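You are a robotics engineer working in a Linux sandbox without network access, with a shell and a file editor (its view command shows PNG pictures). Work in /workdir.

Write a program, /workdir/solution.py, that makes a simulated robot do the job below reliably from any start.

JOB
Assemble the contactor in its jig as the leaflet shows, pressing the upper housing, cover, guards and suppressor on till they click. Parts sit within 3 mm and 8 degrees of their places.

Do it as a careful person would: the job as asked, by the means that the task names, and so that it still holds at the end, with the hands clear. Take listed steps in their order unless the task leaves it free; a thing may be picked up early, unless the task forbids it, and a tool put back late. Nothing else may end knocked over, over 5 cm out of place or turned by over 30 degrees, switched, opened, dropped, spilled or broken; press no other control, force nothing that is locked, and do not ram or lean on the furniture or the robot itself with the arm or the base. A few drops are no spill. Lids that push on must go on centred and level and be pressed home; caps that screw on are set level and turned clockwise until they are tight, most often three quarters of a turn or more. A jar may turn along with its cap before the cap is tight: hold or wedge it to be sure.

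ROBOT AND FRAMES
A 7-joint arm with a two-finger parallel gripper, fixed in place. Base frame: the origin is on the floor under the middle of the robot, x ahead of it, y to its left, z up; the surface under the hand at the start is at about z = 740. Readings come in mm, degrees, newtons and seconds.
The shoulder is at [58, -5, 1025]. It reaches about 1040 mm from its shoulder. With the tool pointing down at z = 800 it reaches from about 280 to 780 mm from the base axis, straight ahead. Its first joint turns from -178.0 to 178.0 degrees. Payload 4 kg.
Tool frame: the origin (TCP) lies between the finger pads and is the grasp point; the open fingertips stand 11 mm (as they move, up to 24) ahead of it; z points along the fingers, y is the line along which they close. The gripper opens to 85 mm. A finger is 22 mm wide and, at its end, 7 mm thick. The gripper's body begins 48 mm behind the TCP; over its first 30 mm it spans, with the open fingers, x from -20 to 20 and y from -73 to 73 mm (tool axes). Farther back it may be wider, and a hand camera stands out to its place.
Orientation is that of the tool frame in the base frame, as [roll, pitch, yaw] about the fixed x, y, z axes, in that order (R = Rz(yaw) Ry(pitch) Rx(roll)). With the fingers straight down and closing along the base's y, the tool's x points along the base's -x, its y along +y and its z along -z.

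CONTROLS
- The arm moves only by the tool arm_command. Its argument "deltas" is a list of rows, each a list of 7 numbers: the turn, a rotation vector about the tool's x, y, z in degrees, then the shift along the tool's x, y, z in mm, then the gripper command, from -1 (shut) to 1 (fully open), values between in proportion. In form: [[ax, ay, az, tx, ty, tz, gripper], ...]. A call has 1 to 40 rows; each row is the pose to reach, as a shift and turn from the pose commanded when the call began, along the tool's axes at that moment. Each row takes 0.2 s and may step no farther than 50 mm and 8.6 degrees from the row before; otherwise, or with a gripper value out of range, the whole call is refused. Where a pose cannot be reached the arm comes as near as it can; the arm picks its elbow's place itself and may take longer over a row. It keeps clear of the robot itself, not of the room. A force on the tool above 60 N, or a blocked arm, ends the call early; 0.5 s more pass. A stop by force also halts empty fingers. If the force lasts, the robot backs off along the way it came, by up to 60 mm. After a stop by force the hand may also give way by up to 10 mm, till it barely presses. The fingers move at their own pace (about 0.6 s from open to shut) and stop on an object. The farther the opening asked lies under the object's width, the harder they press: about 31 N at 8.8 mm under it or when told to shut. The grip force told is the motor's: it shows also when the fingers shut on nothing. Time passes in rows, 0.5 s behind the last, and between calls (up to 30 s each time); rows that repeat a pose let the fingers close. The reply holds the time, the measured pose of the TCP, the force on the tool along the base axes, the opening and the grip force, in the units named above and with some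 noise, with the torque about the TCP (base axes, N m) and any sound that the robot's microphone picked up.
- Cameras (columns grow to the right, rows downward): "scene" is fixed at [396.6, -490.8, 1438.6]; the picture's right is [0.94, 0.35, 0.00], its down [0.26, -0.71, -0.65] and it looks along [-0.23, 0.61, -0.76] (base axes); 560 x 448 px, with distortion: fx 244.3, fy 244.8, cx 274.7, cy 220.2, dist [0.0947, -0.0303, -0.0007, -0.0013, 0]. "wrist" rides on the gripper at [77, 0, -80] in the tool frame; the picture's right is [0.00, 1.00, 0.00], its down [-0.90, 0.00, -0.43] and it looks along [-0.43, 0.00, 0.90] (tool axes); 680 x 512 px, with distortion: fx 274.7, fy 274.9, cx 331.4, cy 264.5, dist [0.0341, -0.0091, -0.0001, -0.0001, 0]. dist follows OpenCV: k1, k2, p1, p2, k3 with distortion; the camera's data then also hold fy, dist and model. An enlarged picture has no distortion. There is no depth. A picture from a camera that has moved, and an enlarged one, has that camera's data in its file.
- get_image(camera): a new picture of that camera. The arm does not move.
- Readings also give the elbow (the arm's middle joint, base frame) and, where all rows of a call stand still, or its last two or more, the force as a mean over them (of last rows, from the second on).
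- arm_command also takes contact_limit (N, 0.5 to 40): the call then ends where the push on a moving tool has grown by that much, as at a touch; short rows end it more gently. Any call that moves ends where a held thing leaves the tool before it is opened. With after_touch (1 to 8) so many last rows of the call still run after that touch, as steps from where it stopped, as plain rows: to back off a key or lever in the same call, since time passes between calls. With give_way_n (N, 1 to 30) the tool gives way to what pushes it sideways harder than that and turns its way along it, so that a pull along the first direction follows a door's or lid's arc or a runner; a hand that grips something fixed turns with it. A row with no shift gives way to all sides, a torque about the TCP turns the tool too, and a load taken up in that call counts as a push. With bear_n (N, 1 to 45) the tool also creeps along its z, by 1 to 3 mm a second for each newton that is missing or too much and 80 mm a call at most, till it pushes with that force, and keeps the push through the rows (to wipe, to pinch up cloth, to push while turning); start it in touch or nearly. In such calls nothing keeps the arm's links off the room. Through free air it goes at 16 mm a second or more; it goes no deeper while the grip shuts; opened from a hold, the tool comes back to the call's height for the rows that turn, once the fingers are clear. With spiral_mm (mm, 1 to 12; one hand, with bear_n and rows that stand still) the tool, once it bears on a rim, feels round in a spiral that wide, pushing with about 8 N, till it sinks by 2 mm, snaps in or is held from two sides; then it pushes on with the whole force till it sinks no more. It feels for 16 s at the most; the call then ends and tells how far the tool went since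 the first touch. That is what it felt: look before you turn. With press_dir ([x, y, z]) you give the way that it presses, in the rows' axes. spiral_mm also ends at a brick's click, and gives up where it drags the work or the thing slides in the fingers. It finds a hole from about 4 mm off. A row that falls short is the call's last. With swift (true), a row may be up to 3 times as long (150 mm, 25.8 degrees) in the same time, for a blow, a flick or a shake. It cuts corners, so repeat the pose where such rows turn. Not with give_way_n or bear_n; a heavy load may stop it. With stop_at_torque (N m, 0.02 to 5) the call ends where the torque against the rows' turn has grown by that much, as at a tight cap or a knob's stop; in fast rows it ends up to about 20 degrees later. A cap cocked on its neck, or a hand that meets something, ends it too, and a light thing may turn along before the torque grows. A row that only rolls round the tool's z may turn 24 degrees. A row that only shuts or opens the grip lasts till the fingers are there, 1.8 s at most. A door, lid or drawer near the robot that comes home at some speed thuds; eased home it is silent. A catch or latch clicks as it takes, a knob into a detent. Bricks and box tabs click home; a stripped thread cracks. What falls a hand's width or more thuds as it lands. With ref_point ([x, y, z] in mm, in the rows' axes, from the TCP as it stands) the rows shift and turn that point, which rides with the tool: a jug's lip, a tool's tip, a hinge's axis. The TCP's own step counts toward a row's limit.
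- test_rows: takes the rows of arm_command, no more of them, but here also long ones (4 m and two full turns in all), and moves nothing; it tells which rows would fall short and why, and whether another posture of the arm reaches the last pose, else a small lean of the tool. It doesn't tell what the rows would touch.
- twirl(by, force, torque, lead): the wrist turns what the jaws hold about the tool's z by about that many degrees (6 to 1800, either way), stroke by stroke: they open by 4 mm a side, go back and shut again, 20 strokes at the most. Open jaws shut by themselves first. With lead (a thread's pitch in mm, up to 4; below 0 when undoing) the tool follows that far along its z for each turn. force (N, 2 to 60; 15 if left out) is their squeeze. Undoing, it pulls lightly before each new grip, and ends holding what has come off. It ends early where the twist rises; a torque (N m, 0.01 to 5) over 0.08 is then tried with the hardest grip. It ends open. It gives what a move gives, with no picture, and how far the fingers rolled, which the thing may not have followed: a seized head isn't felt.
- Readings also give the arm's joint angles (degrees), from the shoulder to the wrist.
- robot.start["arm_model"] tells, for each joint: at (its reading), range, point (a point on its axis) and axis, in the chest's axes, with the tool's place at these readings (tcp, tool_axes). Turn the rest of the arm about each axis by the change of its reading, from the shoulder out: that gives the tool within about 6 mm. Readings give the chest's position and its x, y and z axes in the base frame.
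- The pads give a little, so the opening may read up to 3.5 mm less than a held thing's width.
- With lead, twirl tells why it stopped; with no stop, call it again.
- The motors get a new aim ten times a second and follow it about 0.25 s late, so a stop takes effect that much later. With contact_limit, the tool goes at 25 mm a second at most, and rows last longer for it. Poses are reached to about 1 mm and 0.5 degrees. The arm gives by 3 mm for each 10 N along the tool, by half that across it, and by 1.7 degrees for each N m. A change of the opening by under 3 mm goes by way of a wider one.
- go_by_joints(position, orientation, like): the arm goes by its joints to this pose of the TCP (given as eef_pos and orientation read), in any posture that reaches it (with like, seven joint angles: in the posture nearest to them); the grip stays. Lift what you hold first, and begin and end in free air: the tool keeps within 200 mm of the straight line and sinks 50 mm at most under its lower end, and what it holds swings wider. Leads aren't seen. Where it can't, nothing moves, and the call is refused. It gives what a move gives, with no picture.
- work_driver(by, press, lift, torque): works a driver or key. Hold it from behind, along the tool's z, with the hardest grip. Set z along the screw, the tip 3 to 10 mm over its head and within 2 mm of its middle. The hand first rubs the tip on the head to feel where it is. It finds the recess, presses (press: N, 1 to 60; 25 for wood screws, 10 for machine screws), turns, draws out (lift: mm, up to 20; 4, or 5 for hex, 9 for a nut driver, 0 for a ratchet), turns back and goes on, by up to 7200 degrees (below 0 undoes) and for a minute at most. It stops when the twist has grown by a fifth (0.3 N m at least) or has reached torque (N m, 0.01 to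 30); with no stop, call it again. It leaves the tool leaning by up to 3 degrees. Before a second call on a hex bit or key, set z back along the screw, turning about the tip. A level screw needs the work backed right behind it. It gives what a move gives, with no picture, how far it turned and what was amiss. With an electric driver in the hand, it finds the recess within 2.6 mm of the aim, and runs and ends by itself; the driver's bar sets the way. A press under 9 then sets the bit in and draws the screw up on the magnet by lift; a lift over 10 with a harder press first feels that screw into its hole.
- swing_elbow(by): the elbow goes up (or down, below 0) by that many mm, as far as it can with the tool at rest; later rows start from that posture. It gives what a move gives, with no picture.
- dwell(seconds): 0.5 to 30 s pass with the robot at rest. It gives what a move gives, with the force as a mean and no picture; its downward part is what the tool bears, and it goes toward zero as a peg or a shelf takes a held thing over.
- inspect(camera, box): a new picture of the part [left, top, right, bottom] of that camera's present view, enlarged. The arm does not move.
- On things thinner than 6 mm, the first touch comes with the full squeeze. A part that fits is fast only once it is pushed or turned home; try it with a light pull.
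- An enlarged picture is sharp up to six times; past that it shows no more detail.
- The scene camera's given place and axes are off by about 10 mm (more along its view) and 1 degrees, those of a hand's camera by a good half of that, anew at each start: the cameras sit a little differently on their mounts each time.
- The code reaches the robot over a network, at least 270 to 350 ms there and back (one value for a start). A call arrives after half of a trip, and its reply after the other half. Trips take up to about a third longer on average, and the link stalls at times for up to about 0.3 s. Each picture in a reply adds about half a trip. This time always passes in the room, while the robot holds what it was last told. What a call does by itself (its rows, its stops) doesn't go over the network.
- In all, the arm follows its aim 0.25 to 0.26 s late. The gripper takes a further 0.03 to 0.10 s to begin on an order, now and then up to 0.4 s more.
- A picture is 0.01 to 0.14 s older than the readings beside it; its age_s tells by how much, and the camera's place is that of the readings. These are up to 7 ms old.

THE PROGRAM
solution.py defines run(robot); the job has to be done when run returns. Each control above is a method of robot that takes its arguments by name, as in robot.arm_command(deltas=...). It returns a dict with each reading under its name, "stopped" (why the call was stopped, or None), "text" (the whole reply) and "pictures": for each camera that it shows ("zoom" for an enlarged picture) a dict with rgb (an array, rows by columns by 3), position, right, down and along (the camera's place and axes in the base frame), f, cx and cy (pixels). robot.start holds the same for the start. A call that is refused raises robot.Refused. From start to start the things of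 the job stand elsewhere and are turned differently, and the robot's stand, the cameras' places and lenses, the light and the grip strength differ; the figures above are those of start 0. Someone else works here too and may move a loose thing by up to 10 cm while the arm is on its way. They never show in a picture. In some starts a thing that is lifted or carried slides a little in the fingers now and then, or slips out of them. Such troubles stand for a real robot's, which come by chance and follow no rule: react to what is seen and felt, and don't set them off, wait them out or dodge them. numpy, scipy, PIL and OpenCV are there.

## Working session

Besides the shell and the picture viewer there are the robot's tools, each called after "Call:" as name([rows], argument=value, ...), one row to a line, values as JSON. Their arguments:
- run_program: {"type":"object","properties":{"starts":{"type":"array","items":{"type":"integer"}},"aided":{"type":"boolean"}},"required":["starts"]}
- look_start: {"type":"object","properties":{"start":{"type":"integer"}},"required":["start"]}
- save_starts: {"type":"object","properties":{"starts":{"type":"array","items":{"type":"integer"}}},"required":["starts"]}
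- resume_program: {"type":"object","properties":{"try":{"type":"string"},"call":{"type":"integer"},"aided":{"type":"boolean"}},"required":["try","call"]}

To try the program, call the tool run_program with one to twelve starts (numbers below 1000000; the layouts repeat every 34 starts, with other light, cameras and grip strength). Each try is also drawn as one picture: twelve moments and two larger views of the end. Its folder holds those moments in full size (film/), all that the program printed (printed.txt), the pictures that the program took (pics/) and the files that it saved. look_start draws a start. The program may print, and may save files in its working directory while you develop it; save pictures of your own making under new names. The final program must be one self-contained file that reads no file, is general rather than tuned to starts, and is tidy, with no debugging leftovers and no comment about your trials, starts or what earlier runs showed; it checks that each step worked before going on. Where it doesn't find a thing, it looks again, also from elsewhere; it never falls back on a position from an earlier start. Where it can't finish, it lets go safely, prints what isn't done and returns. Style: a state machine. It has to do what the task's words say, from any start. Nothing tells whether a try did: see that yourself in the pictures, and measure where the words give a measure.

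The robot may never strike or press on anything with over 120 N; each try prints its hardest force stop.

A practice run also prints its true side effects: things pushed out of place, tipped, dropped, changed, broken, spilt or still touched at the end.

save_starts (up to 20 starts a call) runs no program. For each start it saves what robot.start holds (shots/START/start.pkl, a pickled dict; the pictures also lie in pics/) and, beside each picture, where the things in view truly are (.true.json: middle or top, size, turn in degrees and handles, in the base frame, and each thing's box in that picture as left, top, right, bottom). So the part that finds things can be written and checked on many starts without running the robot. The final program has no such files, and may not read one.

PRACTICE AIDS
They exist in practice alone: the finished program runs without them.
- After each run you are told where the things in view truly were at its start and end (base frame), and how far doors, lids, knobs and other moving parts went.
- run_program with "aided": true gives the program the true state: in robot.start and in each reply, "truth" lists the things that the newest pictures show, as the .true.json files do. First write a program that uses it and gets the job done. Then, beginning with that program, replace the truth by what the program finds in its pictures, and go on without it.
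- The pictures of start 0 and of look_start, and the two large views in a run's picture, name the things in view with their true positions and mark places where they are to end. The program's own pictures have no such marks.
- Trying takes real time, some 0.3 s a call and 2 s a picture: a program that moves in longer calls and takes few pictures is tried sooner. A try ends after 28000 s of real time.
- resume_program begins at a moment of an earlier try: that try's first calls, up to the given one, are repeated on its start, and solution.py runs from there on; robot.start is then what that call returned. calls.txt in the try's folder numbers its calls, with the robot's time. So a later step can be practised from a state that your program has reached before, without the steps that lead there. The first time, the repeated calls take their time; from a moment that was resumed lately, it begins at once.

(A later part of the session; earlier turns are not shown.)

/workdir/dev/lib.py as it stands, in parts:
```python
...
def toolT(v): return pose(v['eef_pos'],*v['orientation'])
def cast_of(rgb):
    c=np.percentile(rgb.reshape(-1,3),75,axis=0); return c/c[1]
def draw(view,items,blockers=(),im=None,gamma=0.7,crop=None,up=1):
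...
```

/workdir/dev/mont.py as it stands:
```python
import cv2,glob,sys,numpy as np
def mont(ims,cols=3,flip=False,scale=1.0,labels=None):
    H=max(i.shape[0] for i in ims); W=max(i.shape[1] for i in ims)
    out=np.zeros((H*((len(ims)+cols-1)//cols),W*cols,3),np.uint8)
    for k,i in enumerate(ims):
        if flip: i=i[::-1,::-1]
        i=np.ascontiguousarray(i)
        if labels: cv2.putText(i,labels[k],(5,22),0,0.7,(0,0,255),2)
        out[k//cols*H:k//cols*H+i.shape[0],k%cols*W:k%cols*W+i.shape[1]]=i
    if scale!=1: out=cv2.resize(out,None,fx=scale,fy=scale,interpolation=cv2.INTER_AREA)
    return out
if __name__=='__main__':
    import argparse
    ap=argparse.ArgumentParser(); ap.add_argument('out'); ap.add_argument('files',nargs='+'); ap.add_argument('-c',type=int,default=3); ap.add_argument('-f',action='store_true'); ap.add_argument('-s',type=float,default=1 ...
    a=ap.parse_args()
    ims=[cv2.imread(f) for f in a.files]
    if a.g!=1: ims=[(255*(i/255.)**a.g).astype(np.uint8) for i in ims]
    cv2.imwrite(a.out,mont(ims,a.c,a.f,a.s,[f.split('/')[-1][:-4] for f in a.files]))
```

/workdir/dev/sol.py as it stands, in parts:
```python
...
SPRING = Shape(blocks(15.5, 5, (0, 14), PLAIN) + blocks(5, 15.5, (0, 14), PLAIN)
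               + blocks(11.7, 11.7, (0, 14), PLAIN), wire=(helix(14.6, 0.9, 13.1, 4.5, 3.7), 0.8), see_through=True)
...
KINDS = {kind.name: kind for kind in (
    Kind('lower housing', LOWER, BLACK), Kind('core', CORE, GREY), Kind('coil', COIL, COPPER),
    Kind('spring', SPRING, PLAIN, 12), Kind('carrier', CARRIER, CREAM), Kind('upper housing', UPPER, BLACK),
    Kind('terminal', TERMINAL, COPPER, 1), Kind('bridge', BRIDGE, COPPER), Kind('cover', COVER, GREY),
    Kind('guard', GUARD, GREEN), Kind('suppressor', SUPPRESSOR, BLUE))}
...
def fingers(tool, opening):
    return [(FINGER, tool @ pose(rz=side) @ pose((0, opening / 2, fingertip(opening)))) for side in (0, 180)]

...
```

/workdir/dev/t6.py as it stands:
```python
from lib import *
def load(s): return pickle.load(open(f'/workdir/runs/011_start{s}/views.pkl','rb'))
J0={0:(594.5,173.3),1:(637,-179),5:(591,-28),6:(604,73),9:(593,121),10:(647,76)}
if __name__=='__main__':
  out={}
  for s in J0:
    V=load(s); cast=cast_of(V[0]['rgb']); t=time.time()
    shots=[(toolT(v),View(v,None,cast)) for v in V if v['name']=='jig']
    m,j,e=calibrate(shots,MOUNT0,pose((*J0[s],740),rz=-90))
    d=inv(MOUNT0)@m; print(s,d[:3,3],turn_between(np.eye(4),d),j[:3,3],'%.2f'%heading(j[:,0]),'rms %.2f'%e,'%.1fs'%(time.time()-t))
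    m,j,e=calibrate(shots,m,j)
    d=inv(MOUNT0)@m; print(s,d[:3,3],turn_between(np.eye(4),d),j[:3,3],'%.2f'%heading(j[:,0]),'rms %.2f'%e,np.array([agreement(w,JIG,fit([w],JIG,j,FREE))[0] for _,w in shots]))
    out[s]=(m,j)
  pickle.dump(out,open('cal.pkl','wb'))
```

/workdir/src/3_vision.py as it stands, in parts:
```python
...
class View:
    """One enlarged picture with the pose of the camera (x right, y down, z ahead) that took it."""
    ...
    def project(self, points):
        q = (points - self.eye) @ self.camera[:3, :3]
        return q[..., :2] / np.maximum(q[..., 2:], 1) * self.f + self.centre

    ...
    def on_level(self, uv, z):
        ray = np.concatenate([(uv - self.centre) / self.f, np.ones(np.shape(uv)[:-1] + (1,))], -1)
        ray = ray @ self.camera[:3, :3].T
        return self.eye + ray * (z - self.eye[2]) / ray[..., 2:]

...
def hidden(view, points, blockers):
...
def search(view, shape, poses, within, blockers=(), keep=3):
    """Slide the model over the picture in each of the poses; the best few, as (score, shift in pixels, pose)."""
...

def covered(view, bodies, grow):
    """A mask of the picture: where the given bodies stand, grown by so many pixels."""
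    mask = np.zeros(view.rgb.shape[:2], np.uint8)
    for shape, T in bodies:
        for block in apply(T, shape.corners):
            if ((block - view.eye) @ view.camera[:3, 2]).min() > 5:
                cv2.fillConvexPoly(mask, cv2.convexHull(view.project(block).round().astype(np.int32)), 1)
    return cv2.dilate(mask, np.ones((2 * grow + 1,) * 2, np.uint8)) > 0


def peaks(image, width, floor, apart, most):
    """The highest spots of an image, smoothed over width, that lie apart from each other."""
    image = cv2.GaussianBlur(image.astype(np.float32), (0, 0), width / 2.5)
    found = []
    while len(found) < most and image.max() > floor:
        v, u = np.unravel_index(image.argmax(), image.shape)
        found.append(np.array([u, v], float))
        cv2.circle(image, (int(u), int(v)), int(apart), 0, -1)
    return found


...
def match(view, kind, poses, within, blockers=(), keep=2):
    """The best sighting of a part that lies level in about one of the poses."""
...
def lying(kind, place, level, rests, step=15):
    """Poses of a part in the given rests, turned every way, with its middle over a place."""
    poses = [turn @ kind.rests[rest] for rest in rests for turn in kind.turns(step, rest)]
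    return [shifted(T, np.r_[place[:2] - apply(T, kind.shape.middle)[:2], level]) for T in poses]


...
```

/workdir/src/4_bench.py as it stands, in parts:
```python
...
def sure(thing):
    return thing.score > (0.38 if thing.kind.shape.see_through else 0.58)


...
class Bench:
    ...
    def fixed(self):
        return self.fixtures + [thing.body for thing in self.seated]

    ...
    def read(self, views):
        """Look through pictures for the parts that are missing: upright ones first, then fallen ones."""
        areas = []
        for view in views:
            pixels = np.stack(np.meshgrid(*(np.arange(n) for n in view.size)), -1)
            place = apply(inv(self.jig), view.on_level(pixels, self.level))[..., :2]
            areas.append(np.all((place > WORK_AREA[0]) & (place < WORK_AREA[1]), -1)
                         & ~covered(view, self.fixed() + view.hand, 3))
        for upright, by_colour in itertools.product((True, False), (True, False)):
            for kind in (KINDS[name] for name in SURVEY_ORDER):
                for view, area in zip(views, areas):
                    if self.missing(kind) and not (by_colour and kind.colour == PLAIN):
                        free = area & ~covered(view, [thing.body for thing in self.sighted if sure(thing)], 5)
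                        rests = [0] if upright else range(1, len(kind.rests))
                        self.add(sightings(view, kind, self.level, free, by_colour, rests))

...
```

```bash
cd /workdir/runs/015_start0 && head -130 log.txt | cut -c1-200 | grep -v inspect
```

```text
== FIND_JIG step None  (0s)
   1 t8 go_0  [ 560.     0.4 1080. ] r[179.7 -19.8   0.3] F [-0.1, 0.1, -0.4] w 85.2 
   2 t9 arm1  [ 560.     0.5 1080.1] r[179.7 -19.8   0.3] F [0.2, 0.9, 0.5] w 85.2 
== CALIBRATE step 0 lower housing (11s)
   5 t16 arm6  [ 21.44 -71.86 158.69] r[-180.    -0.3  108.4] F [-0.2, 0.1, 0.9] w 85.2 
   8 t21 arm11  [  4.27   4.46 145.67] r[179.8   0.   28.1] F [-0.6, 0.3, -0.4] w 85.2 
   11 t26 arm10  [  1.26  -2.13 146.06] r[180.   -0.1 -41.8] F [0.3, 0.4, 0.0] w 85.2 
   14 t31 arm11  [-13.17  -5.71 236.94] r[179.9 -20.1  18.6] F [-0.7, 0.0, -0.9] w 85.2 
   17 t38 arm17  [ 10.23 -31.45 134.57] r[179.8 -24.9 108.3] F [-1.0, -0.4, -0.4] w 85.2 
   20 t44 arm15  [ -2.64  -2.23 145.06] r[ 179.8   -0.  -171.4] F [0.2, 0.6, 0.8] w 85.2 
   23 t49 arm10  [ -0.84  -2.63 145.16] r[ 179.9    0.1 -101.5] F [-0.4, -0.7, -0.1] w 85.2 
calibrated ('[ 72.83   0.68 -74.44] r[-25.1   0.5  89.7]', '[594.97 173.29 740.61] r[  0.    0.  -89.9]', '0.23') from [594.63 178.96 747.94] r[ -0.    0.1 -89.9]
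calibrated ('[ 73.01   0.5  -74.02] r[-25.1   0.5  89.8]', '[594.98 173.27 740.17] r[  0.    0.  -89.9]', '0.23') from [594.97 173.29 740.61] r[  0.    0.  -89.9]
   26 t59 arm22  [ -1.78 -66.28 331.93] r[177.3 -18.7 115.4] F [0.5, 0.1, -0.3] w 85.2 
   27 t60 arm1  [  0.31 -69.68 339.33] r[-179.9  -20.1  108.5] F [0.0, -0.3, -1.0] w 85.2 
== SURVEY step 0 lower housing (58s)
   30 t65 arm7  [-207.71   52.59  242.03] r[-179.8  -14.4  122.2] F [0.0, -0.3, 0.4] w 85.2 
   33 t69 arm6  [ 12.22  66.79 241.23] r[-179.8   -9.4  104.7] F [-0.9, 0.9, -0.6] w 85.2 
   36 t73 arm6  [239.01  62.58 244.23] r[-179.9   -9.5   83.3] F [1.2, 1.6, -0.4] w 85.2 
   39 t77 arm5  [ 234.49 -124.31  246.63] r[-179.8   -9.7   80.6] F [-0.8, -0.4, 0.9] w 85.2 
   42 t81 arm6  [  16.71 -115.52  241.63] r[179.7  -9.3 109.7] F [-1.7, 0.1, 0.1] w 85.2 
   45 t85 arm6  [-210.08 -113.    251.53] r[-179.8   -9.3  131.7] F [0.5, 1.0, -0.3] w 85.2 
   48 t90 arm5  [-197.57 -284.43  238.83] r[180.   -9.5 145.4] F [-0.3, -0.3, 0.1] w 85.2 
   51 t97 arm22  [ -86.3  -339.58  199.23] r[-158.5   15.2    2.1] F [0.7, 0.2, 0.0] w 85.2 
   52 t100 arm22  [ -59.82 -351.34  190.93] r[-166.4   26.3  -27.2] F [-0.7, 0.3, -0.7] w 85.2 out of reach, approached as far as the arm can: row 5 (row 5: joint 4 at its end (1 is at the shoulder); 
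   55 t103 arm24  [ -54.43 -352.86  191.53] r[-168.3   27.1  -33.7] F [0.2, -0.7, -0.2] w 85.2 out of reach, approached as far as the arm can: row 2 (row 2: joint 4 at its end (1 is at the shoulder); 
read 126s leaflet [-17.18 185.18   0.  ] r[0. 0. 0.]
   lower housing 1 0.60[680,385 r0]
   core 1 0.66[574,401 r0] 0.55[606,230 r0] 0.41[447,99 r0] 0.41[827,413 r0] 0.39[787,278 r0] 0.37[678,314 r0] 0.32[485,285 r0]
   coil 1 0.79[458,168 r0] 0.45[772,187 r0] 0.35[794,17 r0]
   spring 1 0.39[812,41 r0]
   carrier 1 0.71[534,324 r0]
   upper housing 1 0.77[446,288 r0]
   terminal 6 0.79[553,-174 r0] 0.76[697,110 r0] 0.71[599,-39 r0] 0.61[644,-17 r0] 0.57[429,-123 r0] 0.56[802,188 r1] 0.52[787,62 r4] 0.35[794,400 r4] 0.34[826,399 r3]
   bridge 3 0.80[501,195 r0] 0.70[666,134 r2] 0.64[351,160 r0] 0.47[797,64 r0] 0.46[826,189 r0] 0.34[849,390 r0] 0.31[557,-71 r0] 0.30[637,170 r0]
   cover 1 0.81[659,279 r0]
   guard 2 0.86[699,-86 r0] 0.82[729,-161 r0]
   suppressor 1 0.83[518,-1 r0]
== CHOOSE step 0 lower housing (228s)
== MEASURE step 0 lower housing (228s)
   58 t136 arm23  [ -62.08 -332.54  187.33] r[-174.3   27.2  -46. ] F [0.1, -0.4, 0.6] w 67.8 out of reach, approached as far as the arm can: row 2 (row 2: the arm would meet the robot's body; short b
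relocated lower housing 0.76 [680.76 384.18 740.09] r[-0.1  0.  11. ] moved [ 0.33 -1.36 -0.07] truth-est [ 0.23 -1.21 -0.09] yaw -0.0 tilt 0
   61 t140 arm22  [ -61.98 -332.74  187.23] r[-174.3   27.2  -45.9] F [0.0, -0.3, -0.1] w 67.8 out of reach, approached as far as the arm can: row 1 (row 1: the arm would meet the robot's body; short 
relocated lower housing 0.76 [680.87 384.21 740.02] r[-0.1  0.1 11. ] moved [ 0.13  0.06 -0.07] truth-est [ 0.1  -1.26 -0.02] yaw -0.0 tilt 0
   64 t144 arm22  [ -61.98 -332.74  187.23] r[-174.3   27.2  -45.9] F [0.9, 0.1, 0.3] w 67.8 out of reach, approached as far as the arm can: row 1 (row 1: the arm would meet the robot's body; short by
relocated lower housing 0.77 [680.97 384.23 739.95] r[-0.1  0.1 11. ] moved [ 0.11  0.04 -0.07] truth-est [-0.01 -1.3   0.05] yaw 0.0 tilt 0
   67 t147 arm22  [ -61.98 -332.74  187.23] r[-174.3   27.2  -45.9] F [0.0, 0.2, 0.5] w 67.8 out of reach, approached as far as the arm can: row 1 (row 1: the arm would meet the robot's body; short by
relocated lower housing 0.77 [681.1  384.27 739.89] r[-0.2  0.2 11. ] moved [ 0.15  0.05 -0.06] truth-est [-0.16 -1.35  0.11] yaw 0.0 tilt 0
== PICK step 0 lower housing (268s)
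plan close y w54 ahead [ 0.  0. -1.] cam [ 1. -0. -0.] tip [-22.5   0.   22.2] open 68 final True gap 0.0 cost 5.0
   70 t151 arm22  [ -61.98 -332.74  187.23] r[-174.3   27.2  -45.9] F [-0.2, -0.5, -0.1] w 67.8 out of reach, approached as far as the arm can: row 1 (row 1: the arm would meet the robot's body; short
   71 t153 arm40 {'contact_limit': 4} [ -64.28 -333.03  185.33] r[-175.7   26.9  -47.4] F [1.0, 0.0, 0.8] w 67.8 the upper arm leant on something, up to 60 N | hardest press of base, trunk or arm so f
   72 t154 arm26  [ -64.38 -333.13  185.43] r[-175.8   26.9  -47.4] F [-0.7, -0.5, -0.4] w 67.8 the upper arm leant on something, up to 26 N | hardest press of base, trunk or arm so far: 59 N | stops 
== SEEK step 0 lower housing (274s)
   73 t155 arm22  [ -64.48 -333.23  185.43] r[-175.8   26.9  -47.4] F [-0.2, 0.6, 0.1] w 85.2 the upper arm leant on something, up to 24 N | hardest press of base, trunk or arm so far: 59 N | stops so
read 5s leaflet [-17.18 185.18   0.  ] r[0. 0. 0.]
   lower housing 1 0.77[681,384 r0]
   core 1 0.66[574,401 r0] 0.55[606,230 r0] 0.41[447,99 r0] 0.41[827,413 r0] 0.39[787,278 r0] 0.37[678,314 r0]
   coil 1 0.79[458,168 r0] 0.45[772,187 r0] 0.35[794,17 r0]
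   spring 1 0.39[812,41 r0]
   carrier 1 0.71[534,324 r0]
   upper housing 1 0.77[446,288 r0]
   terminal 6 0.79[553,-174 r0] 0.76[697,110 r0] 0.71[599,-39 r0] 0.61[644,-17 r0] 0.57[429,-123 r0] 0.56[802,188 r1] 0.52[787,62 r4] 0.35[794,400 r4] 0.34[826,399 r3]
   bridge 3 0.73[501,195 r0] 0.70[666,134 r2] 0.64[352,160 r0] 0.47[797,64 r0] 0.46[826,189 r0] 0.34[849,390 r0] 0.31[557,-71 r0] 0.30[637,170 r0]
   cover 1 0.81[659,279 r0]
   guard 2 0.86[699,-86 r0] 0.82[729,-161 r0]
   suppressor 1 0.83[518,-1 r0]
== CHOOSE step 0 lower housing (286s)
== MEASURE step 0 lower housing (286s)
   76 t164 arm22  [ -66.89 -335.23  184.63] r[-176.3   26.7  -47.6] F [0.6, 1.1, -0.6] w 67.7 out of reach, approached as far as the arm can: row 1 (row 1: the arm would meet the robot's body; short b
relocated lower housing 0.78 [681.1  384.12 739.83] r[-0.2  0.2 11. ] moved [ 0.01 -0.13 -0.06] truth-est [-0.17 -1.22  0.17] yaw 0.0 tilt 0
   79 t167 arm22  [ -66.89 -335.23  184.63] r[-176.3   26.7  -47.6] F [0.2, -0.1, -0.8] w 67.7 out of reach, approached as far as the arm can: row 1 (row 1: the arm would meet the robot's body; short 
relocated lower housing 0.78 [681.19 384.17 739.78] r[-0.2  0.2 11. ] moved [ 0.09  0.06 -0.05] truth-est [-0.26 -1.28  0.22] yaw 0.0 tilt 0
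   82 t171 arm22  [ -66.89 -335.23  184.63] r[-176.3   26.7  -47.6] F [-0.2, -0.6, 0.5] w 67.7 out of reach, approached as far as the arm can: row 1 (row 1: the arm would meet the robot's body; short 
relocated lower housing 0.79 [681.22 384.19 739.72] r[-0.3  0.3 11. ] moved [ 0.05  0.03 -0.06] truth-est [-0.32 -1.31  0.28] yaw 0.0 tilt 0
   85 t174 arm22  [ -67.29 -336.43  184.33] r[-176.3   26.7  -47.7] F [-0.5, 0.0, -0.5] w 67.7 out of reach, approached as far as the arm can: row 1 (row 1: the arm would meet the robot's body; short 
relocated lower housing 0.79 [682.08 383.62 739.69] r[-0.3  0.3 10.9] moved [ 0.86 -0.57 -0.03] truth-est [-1.17 -0.74  0.31] yaw 0.1 tilt 0
== PICK step 0 lower housing (312s)
plan close y w54 ahead [ 0.  0. -1.] cam [ 1. -0. -0.] tip [-25.    0.   22.2] open 68 final True gap 0.0 cost 5.0
   88 t178 arm22  [ -67.39 -336.83  184.23] r[-176.3   26.7  -47.5] F [0.0, -0.8, -0.6] w 67.7 out of reach, approached as far as the arm can: row 1 (row 1: the arm would meet the robot's body; short 
   89 t179 arm40 {'contact_limit': 4} [ -67.59 -337.33  184.13] r[-176.4   26.7  -47.6] F [0.1, 0.9, -0.7] w 67.7 the upper arm leant on something, up to 21 N | hardest press of base, trunk or arm so 
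   90 t180 arm26  [ -67.69 -337.63  184.03] r[-176.4   26.6  -47.5] F [-1.1, 0.0, -1.2] w 67.7 the upper arm leant on something, up to 58 N | hardest press of base, trunk or arm so far: 61 N | stops s
== SEEK step 0 lower housing (317s)
   91 t181 arm22  [ -67.89 -338.03  183.83] r[-176.4   26.6  -47.4] F [-0.6, -0.1, 0.1] w 85.1 the upper arm leant on something, up to 13 N | hardest press of base, trunk or arm so far: 61 N | stops s
read 5s leaflet [-17.18 185.18   0.  ] r[0. 0. 0.]
   lower housing 1 0.79[682,383 r0]
   core 1 0.66[574,401 r0] 0.55[606,230 r0] 0.41[447,99 r0] 0.41[827,413 r0] 0.39[787,278 r0] 0.37[678,314 r0]
   coil 1 0.79[458,168 r0] 0.45[772,187 r0] 0.35[794,17 r0]
   spring 1 0.39[812,41 r0]
   carrier 1 0.71[534,324 r0]
   upper housing 1 0.78[446,288 r0]
   terminal 6 0.79[553,-174 r0] 0.76[697,110 r0] 0.71[599,-39 r0] 0.61[644,-17 r0] 0.57[429,-123 r0] 0.56[802,188 r1] 0.52[787,62 r4] 0.35[794,400 r4] 0.34[826,399 r3]
   bridge 3 0.73[501,195 r0] 0.70[666,134 r2] 0.63[351,161 r0] 0.47[797,64 r0] 0.46[826,189 r0] 0.34[849,390 r0] 0.31[557,-71 r0] 0.30[637,170 r0]
   cover 1 0.81[659,279 r0]
   guard 2 0.86[699,-86 r0] 0.82[729,-161 r0]
   suppressor 1 0.83[518,-1 r0]
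== CHOOSE step 0 lower housing (326s)
== MEASURE step 0 lower housing (326s)
   94 t189 arm22  [ -67.9  -338.23  183.73] r[-176.3   26.5  -47.3] F [0.8, 0.6, 0.0] w 67.9 out of reach, approached as far as the arm can: row 1 (row 1: the arm would meet the robot's body; short by
relocated lower housing 0.79 [681.42 383.93 739.65] r[-0.3  0.3 11. ] moved [-0.66  0.32 -0.04] truth-est [-0.51 -1.07  0.35] yaw -0.0 tilt 0
   97 t192 arm22  [ -67.8  -338.43  183.63] r[-176.3   26.5  -47.2] F [0.4, -0.4, 0.1] w 67.9 out of reach, approached as far as the arm can: row 1 (row 1: the arm would meet the robot's body; short b
```

```bash
cd /workdir/dev && python mont.py ../pics/m.png ../runs/015_start0/o00[3-5]*_survey.jpg -c 3 -s 0.7 && cat > t13.py <<'E'
from lib import *
import json
P=[];J=[]
for s in range(20):
    st=pickle.load(open(f'/workdir/shots/{s}/start.pkl','rb')); p=st['pictures']['scene']
    tr=json.load(open(f'/workdir/shots/{s}/pics/000_scene.true.json'))['things']+json.load(open(f'/workdir/shots/{s}/pics/000_wrist.true.json'))['things']
    c=np.unique(np.array([q['centre'][:2] for q in tr]),axis=0); P.append(c)
    print(s,st['eef_pos'],c.min(0),c.max(0),'r %.0f %.0f'%(np.hypot(*c.T).min(),np.hypot(*c.T).max()),len(c))
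E
python t13.py
```

```text
0 [400.0, 145.8, 1045.6] [ 349. -175.] [697. 402.] r 356 781 16
1 [317.6, -332.3, 1037.5] [ 458. -489.] [728. 154.] r 462 812 16
2 [492.9, -229.0, 1052.8] [ 291. -218.] [779. 499.] r 308 788 16
3 [455.3, 63.4, 1038.2] [ 382. -195.] [817. 417.] r 382 838 16
4 [424.5, 134.8, 1057.4] [ 367. -384.] [776. 304.] r 401 852 16
5 [428.3, -12.9, 1055.6] [ 316. -340.] [742. 279.] r 323 816 16
6 [335.1, 314.5, 1062.7] [ 385. -276.] [733. 449.] r 425 739 16
7 [475.7, 55.0, 1024.8] [ 365. -253.] [788. 372.] r 365 817 16
8 [448.4, -176.6, 1045.7] [ 384. -268.] [741. 364.] r 407 743 16
9 [472.3, -268.6, 1087.8] [ 385. -235.] [765. 473.] r 387 812 16
10 [446.3, 111.4, 1043.6] [ 342. -235.] [870. 361.] r 422 901 16
11 [435.1, -48.4, 1058.4] [ 399. -179.] [794. 422.] r 404 821 16
12 [517.8, -165.1, 981.2] [ 342. -166.] [734. 474.] r 397 842 16
13 [340.7, -308.8, 1050.3] [ 363. -228.] [729. 360.] r 399 745 16
14 [397.5, -335.7, 986.9] [ 322. -276.] [736. 226.] r 382 747 16
15 [371.9, -270.2, 1027.6] [ 391. -277.] [772. 279.] r 413 806 16
16 [454.7, -141.3, 1074.3] [ 380. -282.] [730. 422.] r 418 799 16
17 [465.3, -281.0, 1024.4] [ 370. -298.] [766. 345.] r 377 808 16
18 [473.1, 22.3, 1034.1] [ 437. -210.] [791. 488.] r 439 900 16
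19 [363.9, -252.5, 1030.1] [ 294. -292.] [791. 325.] r 351 832 16
```

View /workdir/pics/m.png

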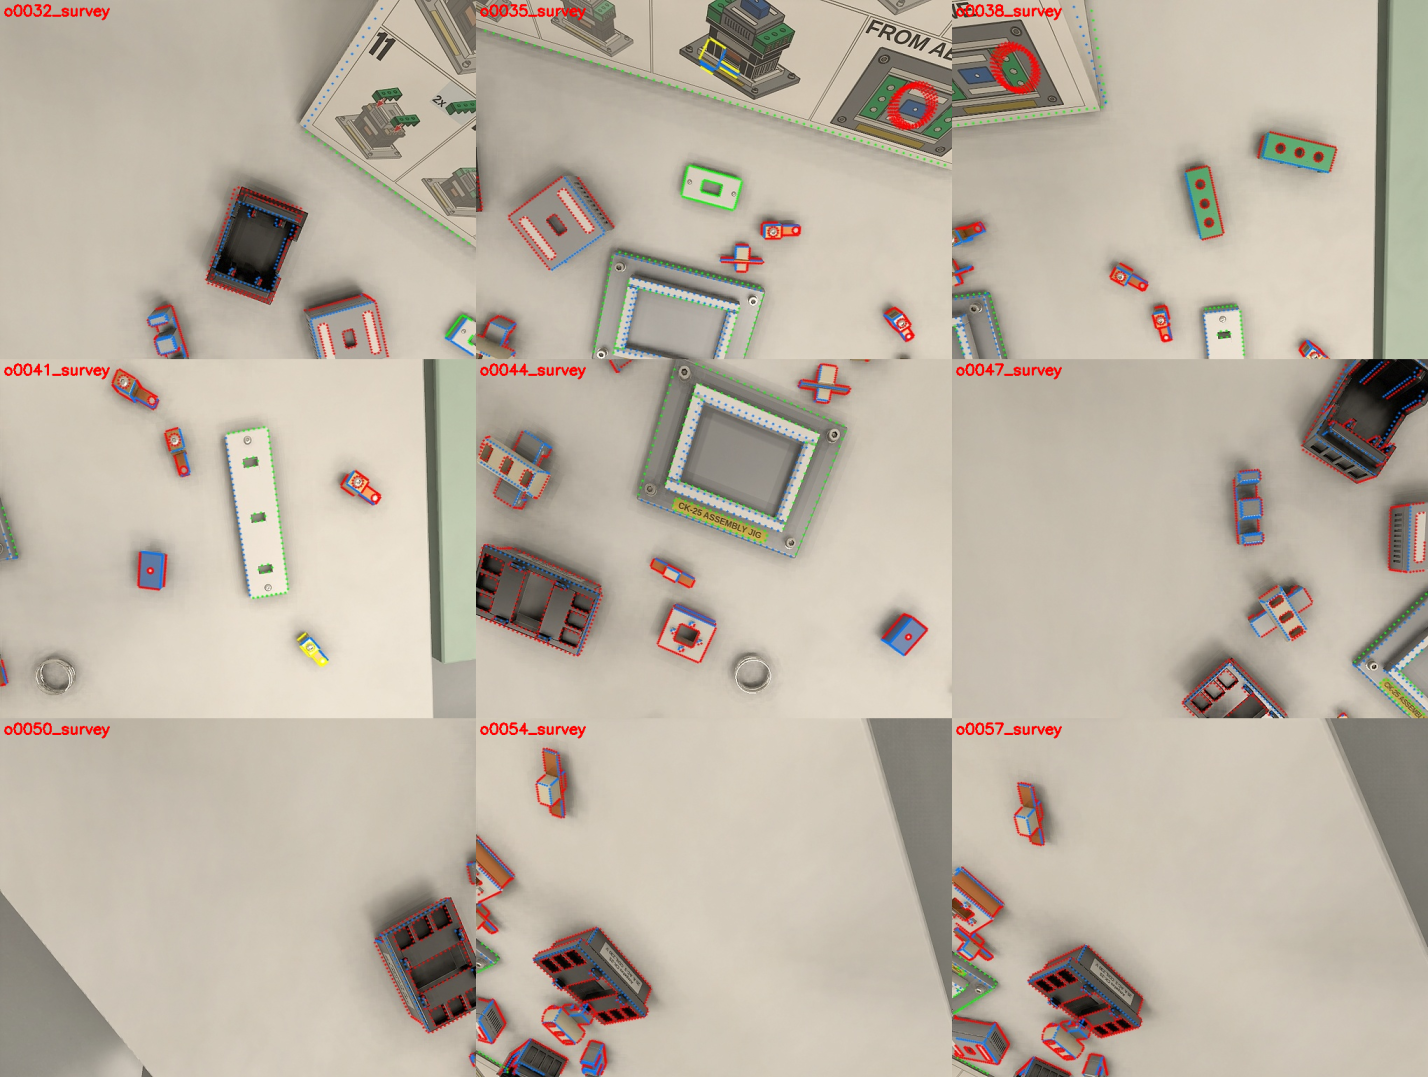

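```bash
cd /workdir && python - <<'E'
p='src/3_vision.py'; s=open(p).read()
a=s.index('def covered'); b=s.index('def peaks')
s=s[:a]+'''def covered(view, bodies, level, grow=3):
    """A mask of the picture: where the bodies or the fingers hide the table."""
    pixels = np.stack(np.meshgrid(*(np.arange(2, n, 5) for n in view.size)), -1)
    mask = hidden(view, view.on_level(pixels, level + 0.5).reshape(-1, 3), bodies).reshape(pixels.shape[:2])
    return cv2.resize(cv2.dilate(mask.astype(np.uint8), np.ones((grow, grow), np.uint8)), view.size) > 0


'''+s[b:]
open(p,'w').write(s)
p='src/4_bench.py'; s=open(p).read()
s=s.replace("covered(view, self.fixed() + view.hand, 3)","covered(view, self.fixed(), self.level)")
s=s.replace("covered(view, [thing.body for thing in self.sighted if sure(thing)], 5)","covered(view, [thing.body for thing in self.sighted if sure(thing)], self.level)")
open(p,'w').write(s)
E
cat >> dev/lib.py <<'E'
def runviews(run):
    V=pickle.load(open(f'/workdir/runs/{run}/views.pkl','rb')); out={}
    for n,v in V.items():
        f=glob.glob(f'/workdir/runs/{run}/pics/*{n:03d}_zoom.png')
        f=[x for x in f if int(os.path.basename(x).split('_')[0])==n]
        if not f: continue
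        w=View(dict(rgb=np.ascontiguousarray(cv2.imread(f[0])[...,::-1]),f=v['f'],cx=v['cx'],cy=v['cy']),v['camera'],v['cast'],fingers(v['tool'],v['width'])); w.info=v; w.n=n; out[n]=w
    return out
E
cd dev; ls ../runs/015_start0/pics | head -20 | tr '\n' ' '; cat > t14.py <<'E'
from t6 import *
import json
cal=pickle.load(open('cal.pkl','rb')); k=KINDS['spring']; ims=[];labs=[]
W=runviews('015_start0'); data=[(0,[W[41],W[44]])]
for s in J0:
    V=load(s); m,j=cal[s]; data.append((s,[View(v,toolT(v)@m,cast_of(V[0]['rgb']),fingers(toolT(v),85)) for v in V if v['name']=='survey']))
for s,ws in data:
    tr=json.load(open(f'/workdir/shots/{s}/pics/000_scene.true.json'))['things']
    for w in ws:
        o=[]
        for q in tr:
            c=np.array(q['centre'])
            if hidden(w,c[None]+np.array([[25,25,0],[-25,25,0],[25,-25,0],[-25,-25,0]]),()).any(): continue
            f=search(w,SPRING,lying(k,c,740.3,[0]),15); t=match(w,k,lying(k,c,740.3,[0]),15)
            if 'spring' in q['name']:
                print(s,'TRUE search %.2f grade %.2f'%(f[0][0],t.score),t.middle-c); ims.append(cv2.resize(draw(w,[],up=1)[None][0],None,fx=1,fy=1)); u,v=w.project(c); ims[-1]=cv2.resize(cv2.getRectSubPix(ims[-1],(80,80),(float(u),float(v))),(160,160),interpolation=cv2.INTER_CUBIC); labs.append('%.2f'%t.score)
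            else: o.append((f[0][0],t.score))
        if o: print('    false max',np.max(o,0))
cv2.imwrite('/workdir/pics/m.png',mont(ims,8,labels=labs))
E
python t14.py | awk '/TRUE/{print} /false/{gsub(/[\[\]]/,""); if($3>a)a=$3; if($4>b)b=$4} END{print "false max",a,b}'
```

```text
000_scene.json 000_scene.png 000_wrist.json 000_wrist.png 005_zoom.json 005_zoom.png 009_zoom.json 009_zoom.png 013_zoom.json 013_zoom.png 016_zoom.json 016_zoom.png 020_zoom.json 020_zoom.png 024_zoom.json 024_zoom.png 028_zoom.json 028_zoom.png 032_zoom.json 032_zoom.png false max  Traceback (most recent call last):
  File "/workdir/dev/t14.py", line 4, in <module>
    W=runviews('015_start0'); data=[(0,[W[41],W[44]])]
                                              ~^^^^
KeyError: 44
```

View /workdir/pics/m.png

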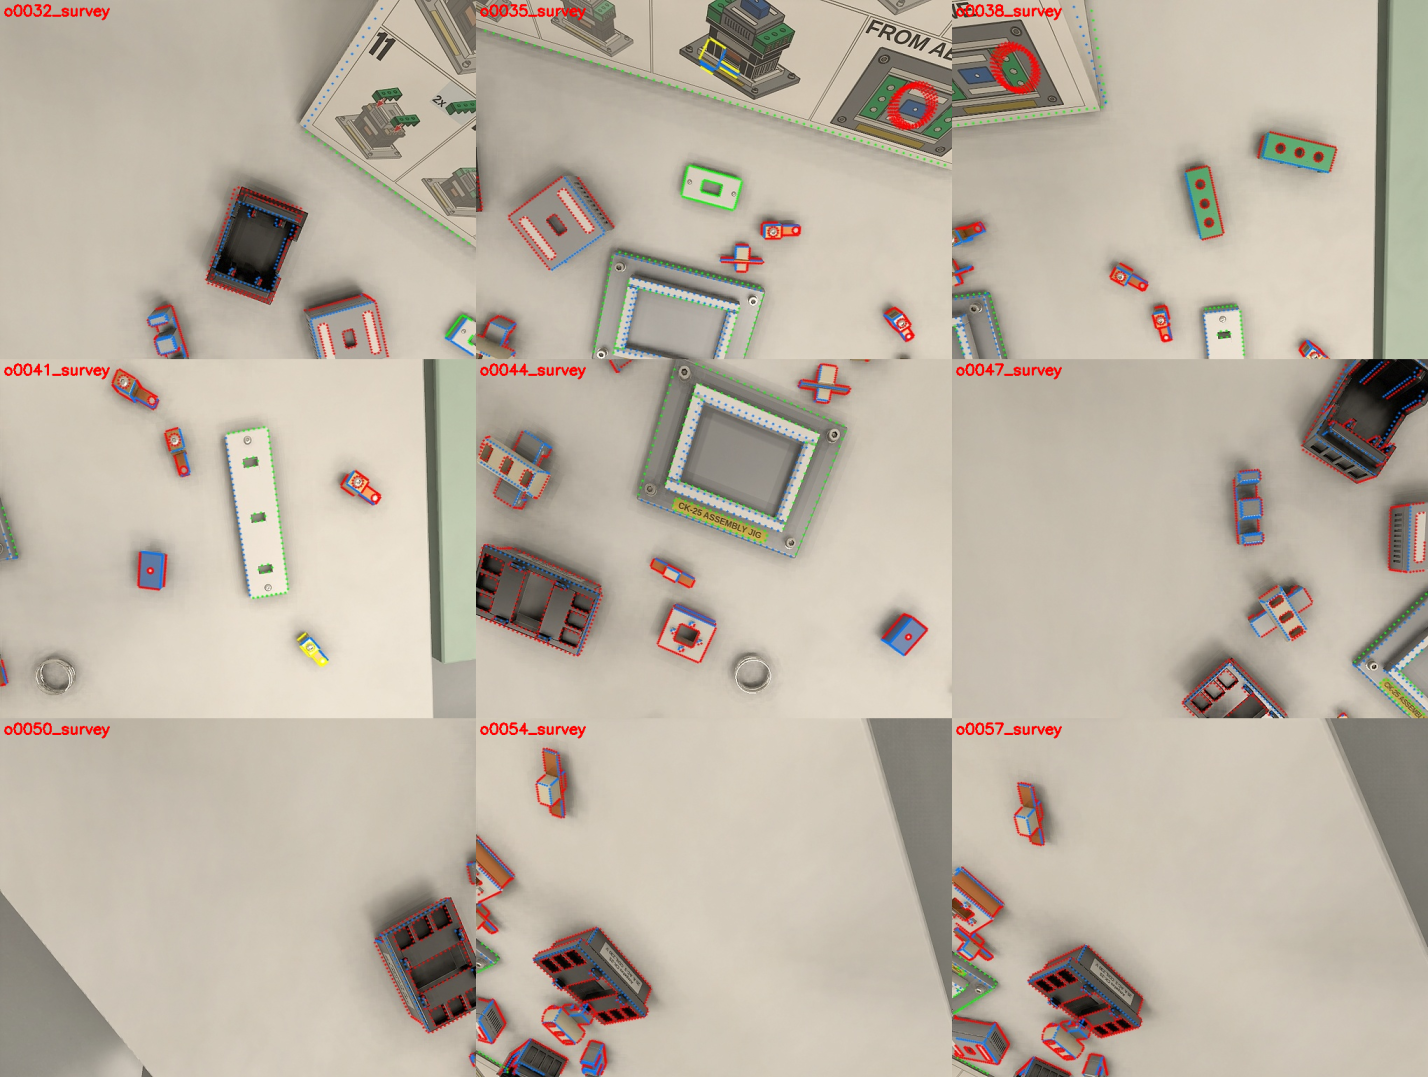

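```bash
cd /workdir/dev && head -14 ../runs/015_start0/calls.txt | cut -c1-120; ls ../runs/015_start0/pics | wc -l; python - <<'E'
s=open('lib.py').read()
s=s.replace('''    for n,v in V.items():
        f=glob.glob(f'/workdir/runs/{run}/pics/*{n:03d}_zoom.png')
        f=[x for x in f if int(os.path.basename(x).split('_')[0])==n]
        if not f: continue
''','''    F=sorted(glob.glob(f'/workdir/runs/{run}/pics/*_zoom.png'),key=lambda x:int(os.path.basename(x).split('_')[0]))
    if len(F)>len(V): F=F[-len(V):]
    for (n,v),f in zip(V.items(),F):
        f=[f]
''')
open('lib.py','w').write(s)
E
python t14.py | awk '/TRUE/{print} /false/{gsub(/[\[\]]/,""); if($3>a)a=$3; if($4>b)b=$4} END{print "false max",a,b}'
```

```text
1 8.2 s go_by_joints
2 9.4 s arm_command
3 10.8 s dwell
4 11.3 s inspect
5 16.3 s arm_command
6 17.7 s dwell
7 18.1 s inspect
8 21.4 s arm_command
9 22.8 s dwell
10 23.2 s inspect
11 26.4 s arm_command
12 27.8 s dwell
13 28.1 s inspect
14 31.4 s arm_command
160
0 TRUE search 0.62 grade 0.57 [ 1.07 -1.57  0.31]
0 TRUE search 0.72 grade 0.62 [0.   0.37 0.33]
0 TRUE search 0.62 grade 0.56 [0.23 0.34 0.3 ]
0 TRUE search 0.73 grade 0.45 [3.16 3.12 0.31]
1 TRUE search 0.54 grade 0.41 [ 0.35 -0.31  0.31]
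5 TRUE search 0.81 grade 0.62 [ 0.38 -1.05  0.34]
6 TRUE search 0.56 grade 0.44 [0.53 0.35 0.31]
6 TRUE search 0.68 grade 0.52 [0.01 0.4  0.31]
9 TRUE search 0.60 grade 0.48 [0.   0.29 0.31]
false max 0.54 0.33
```

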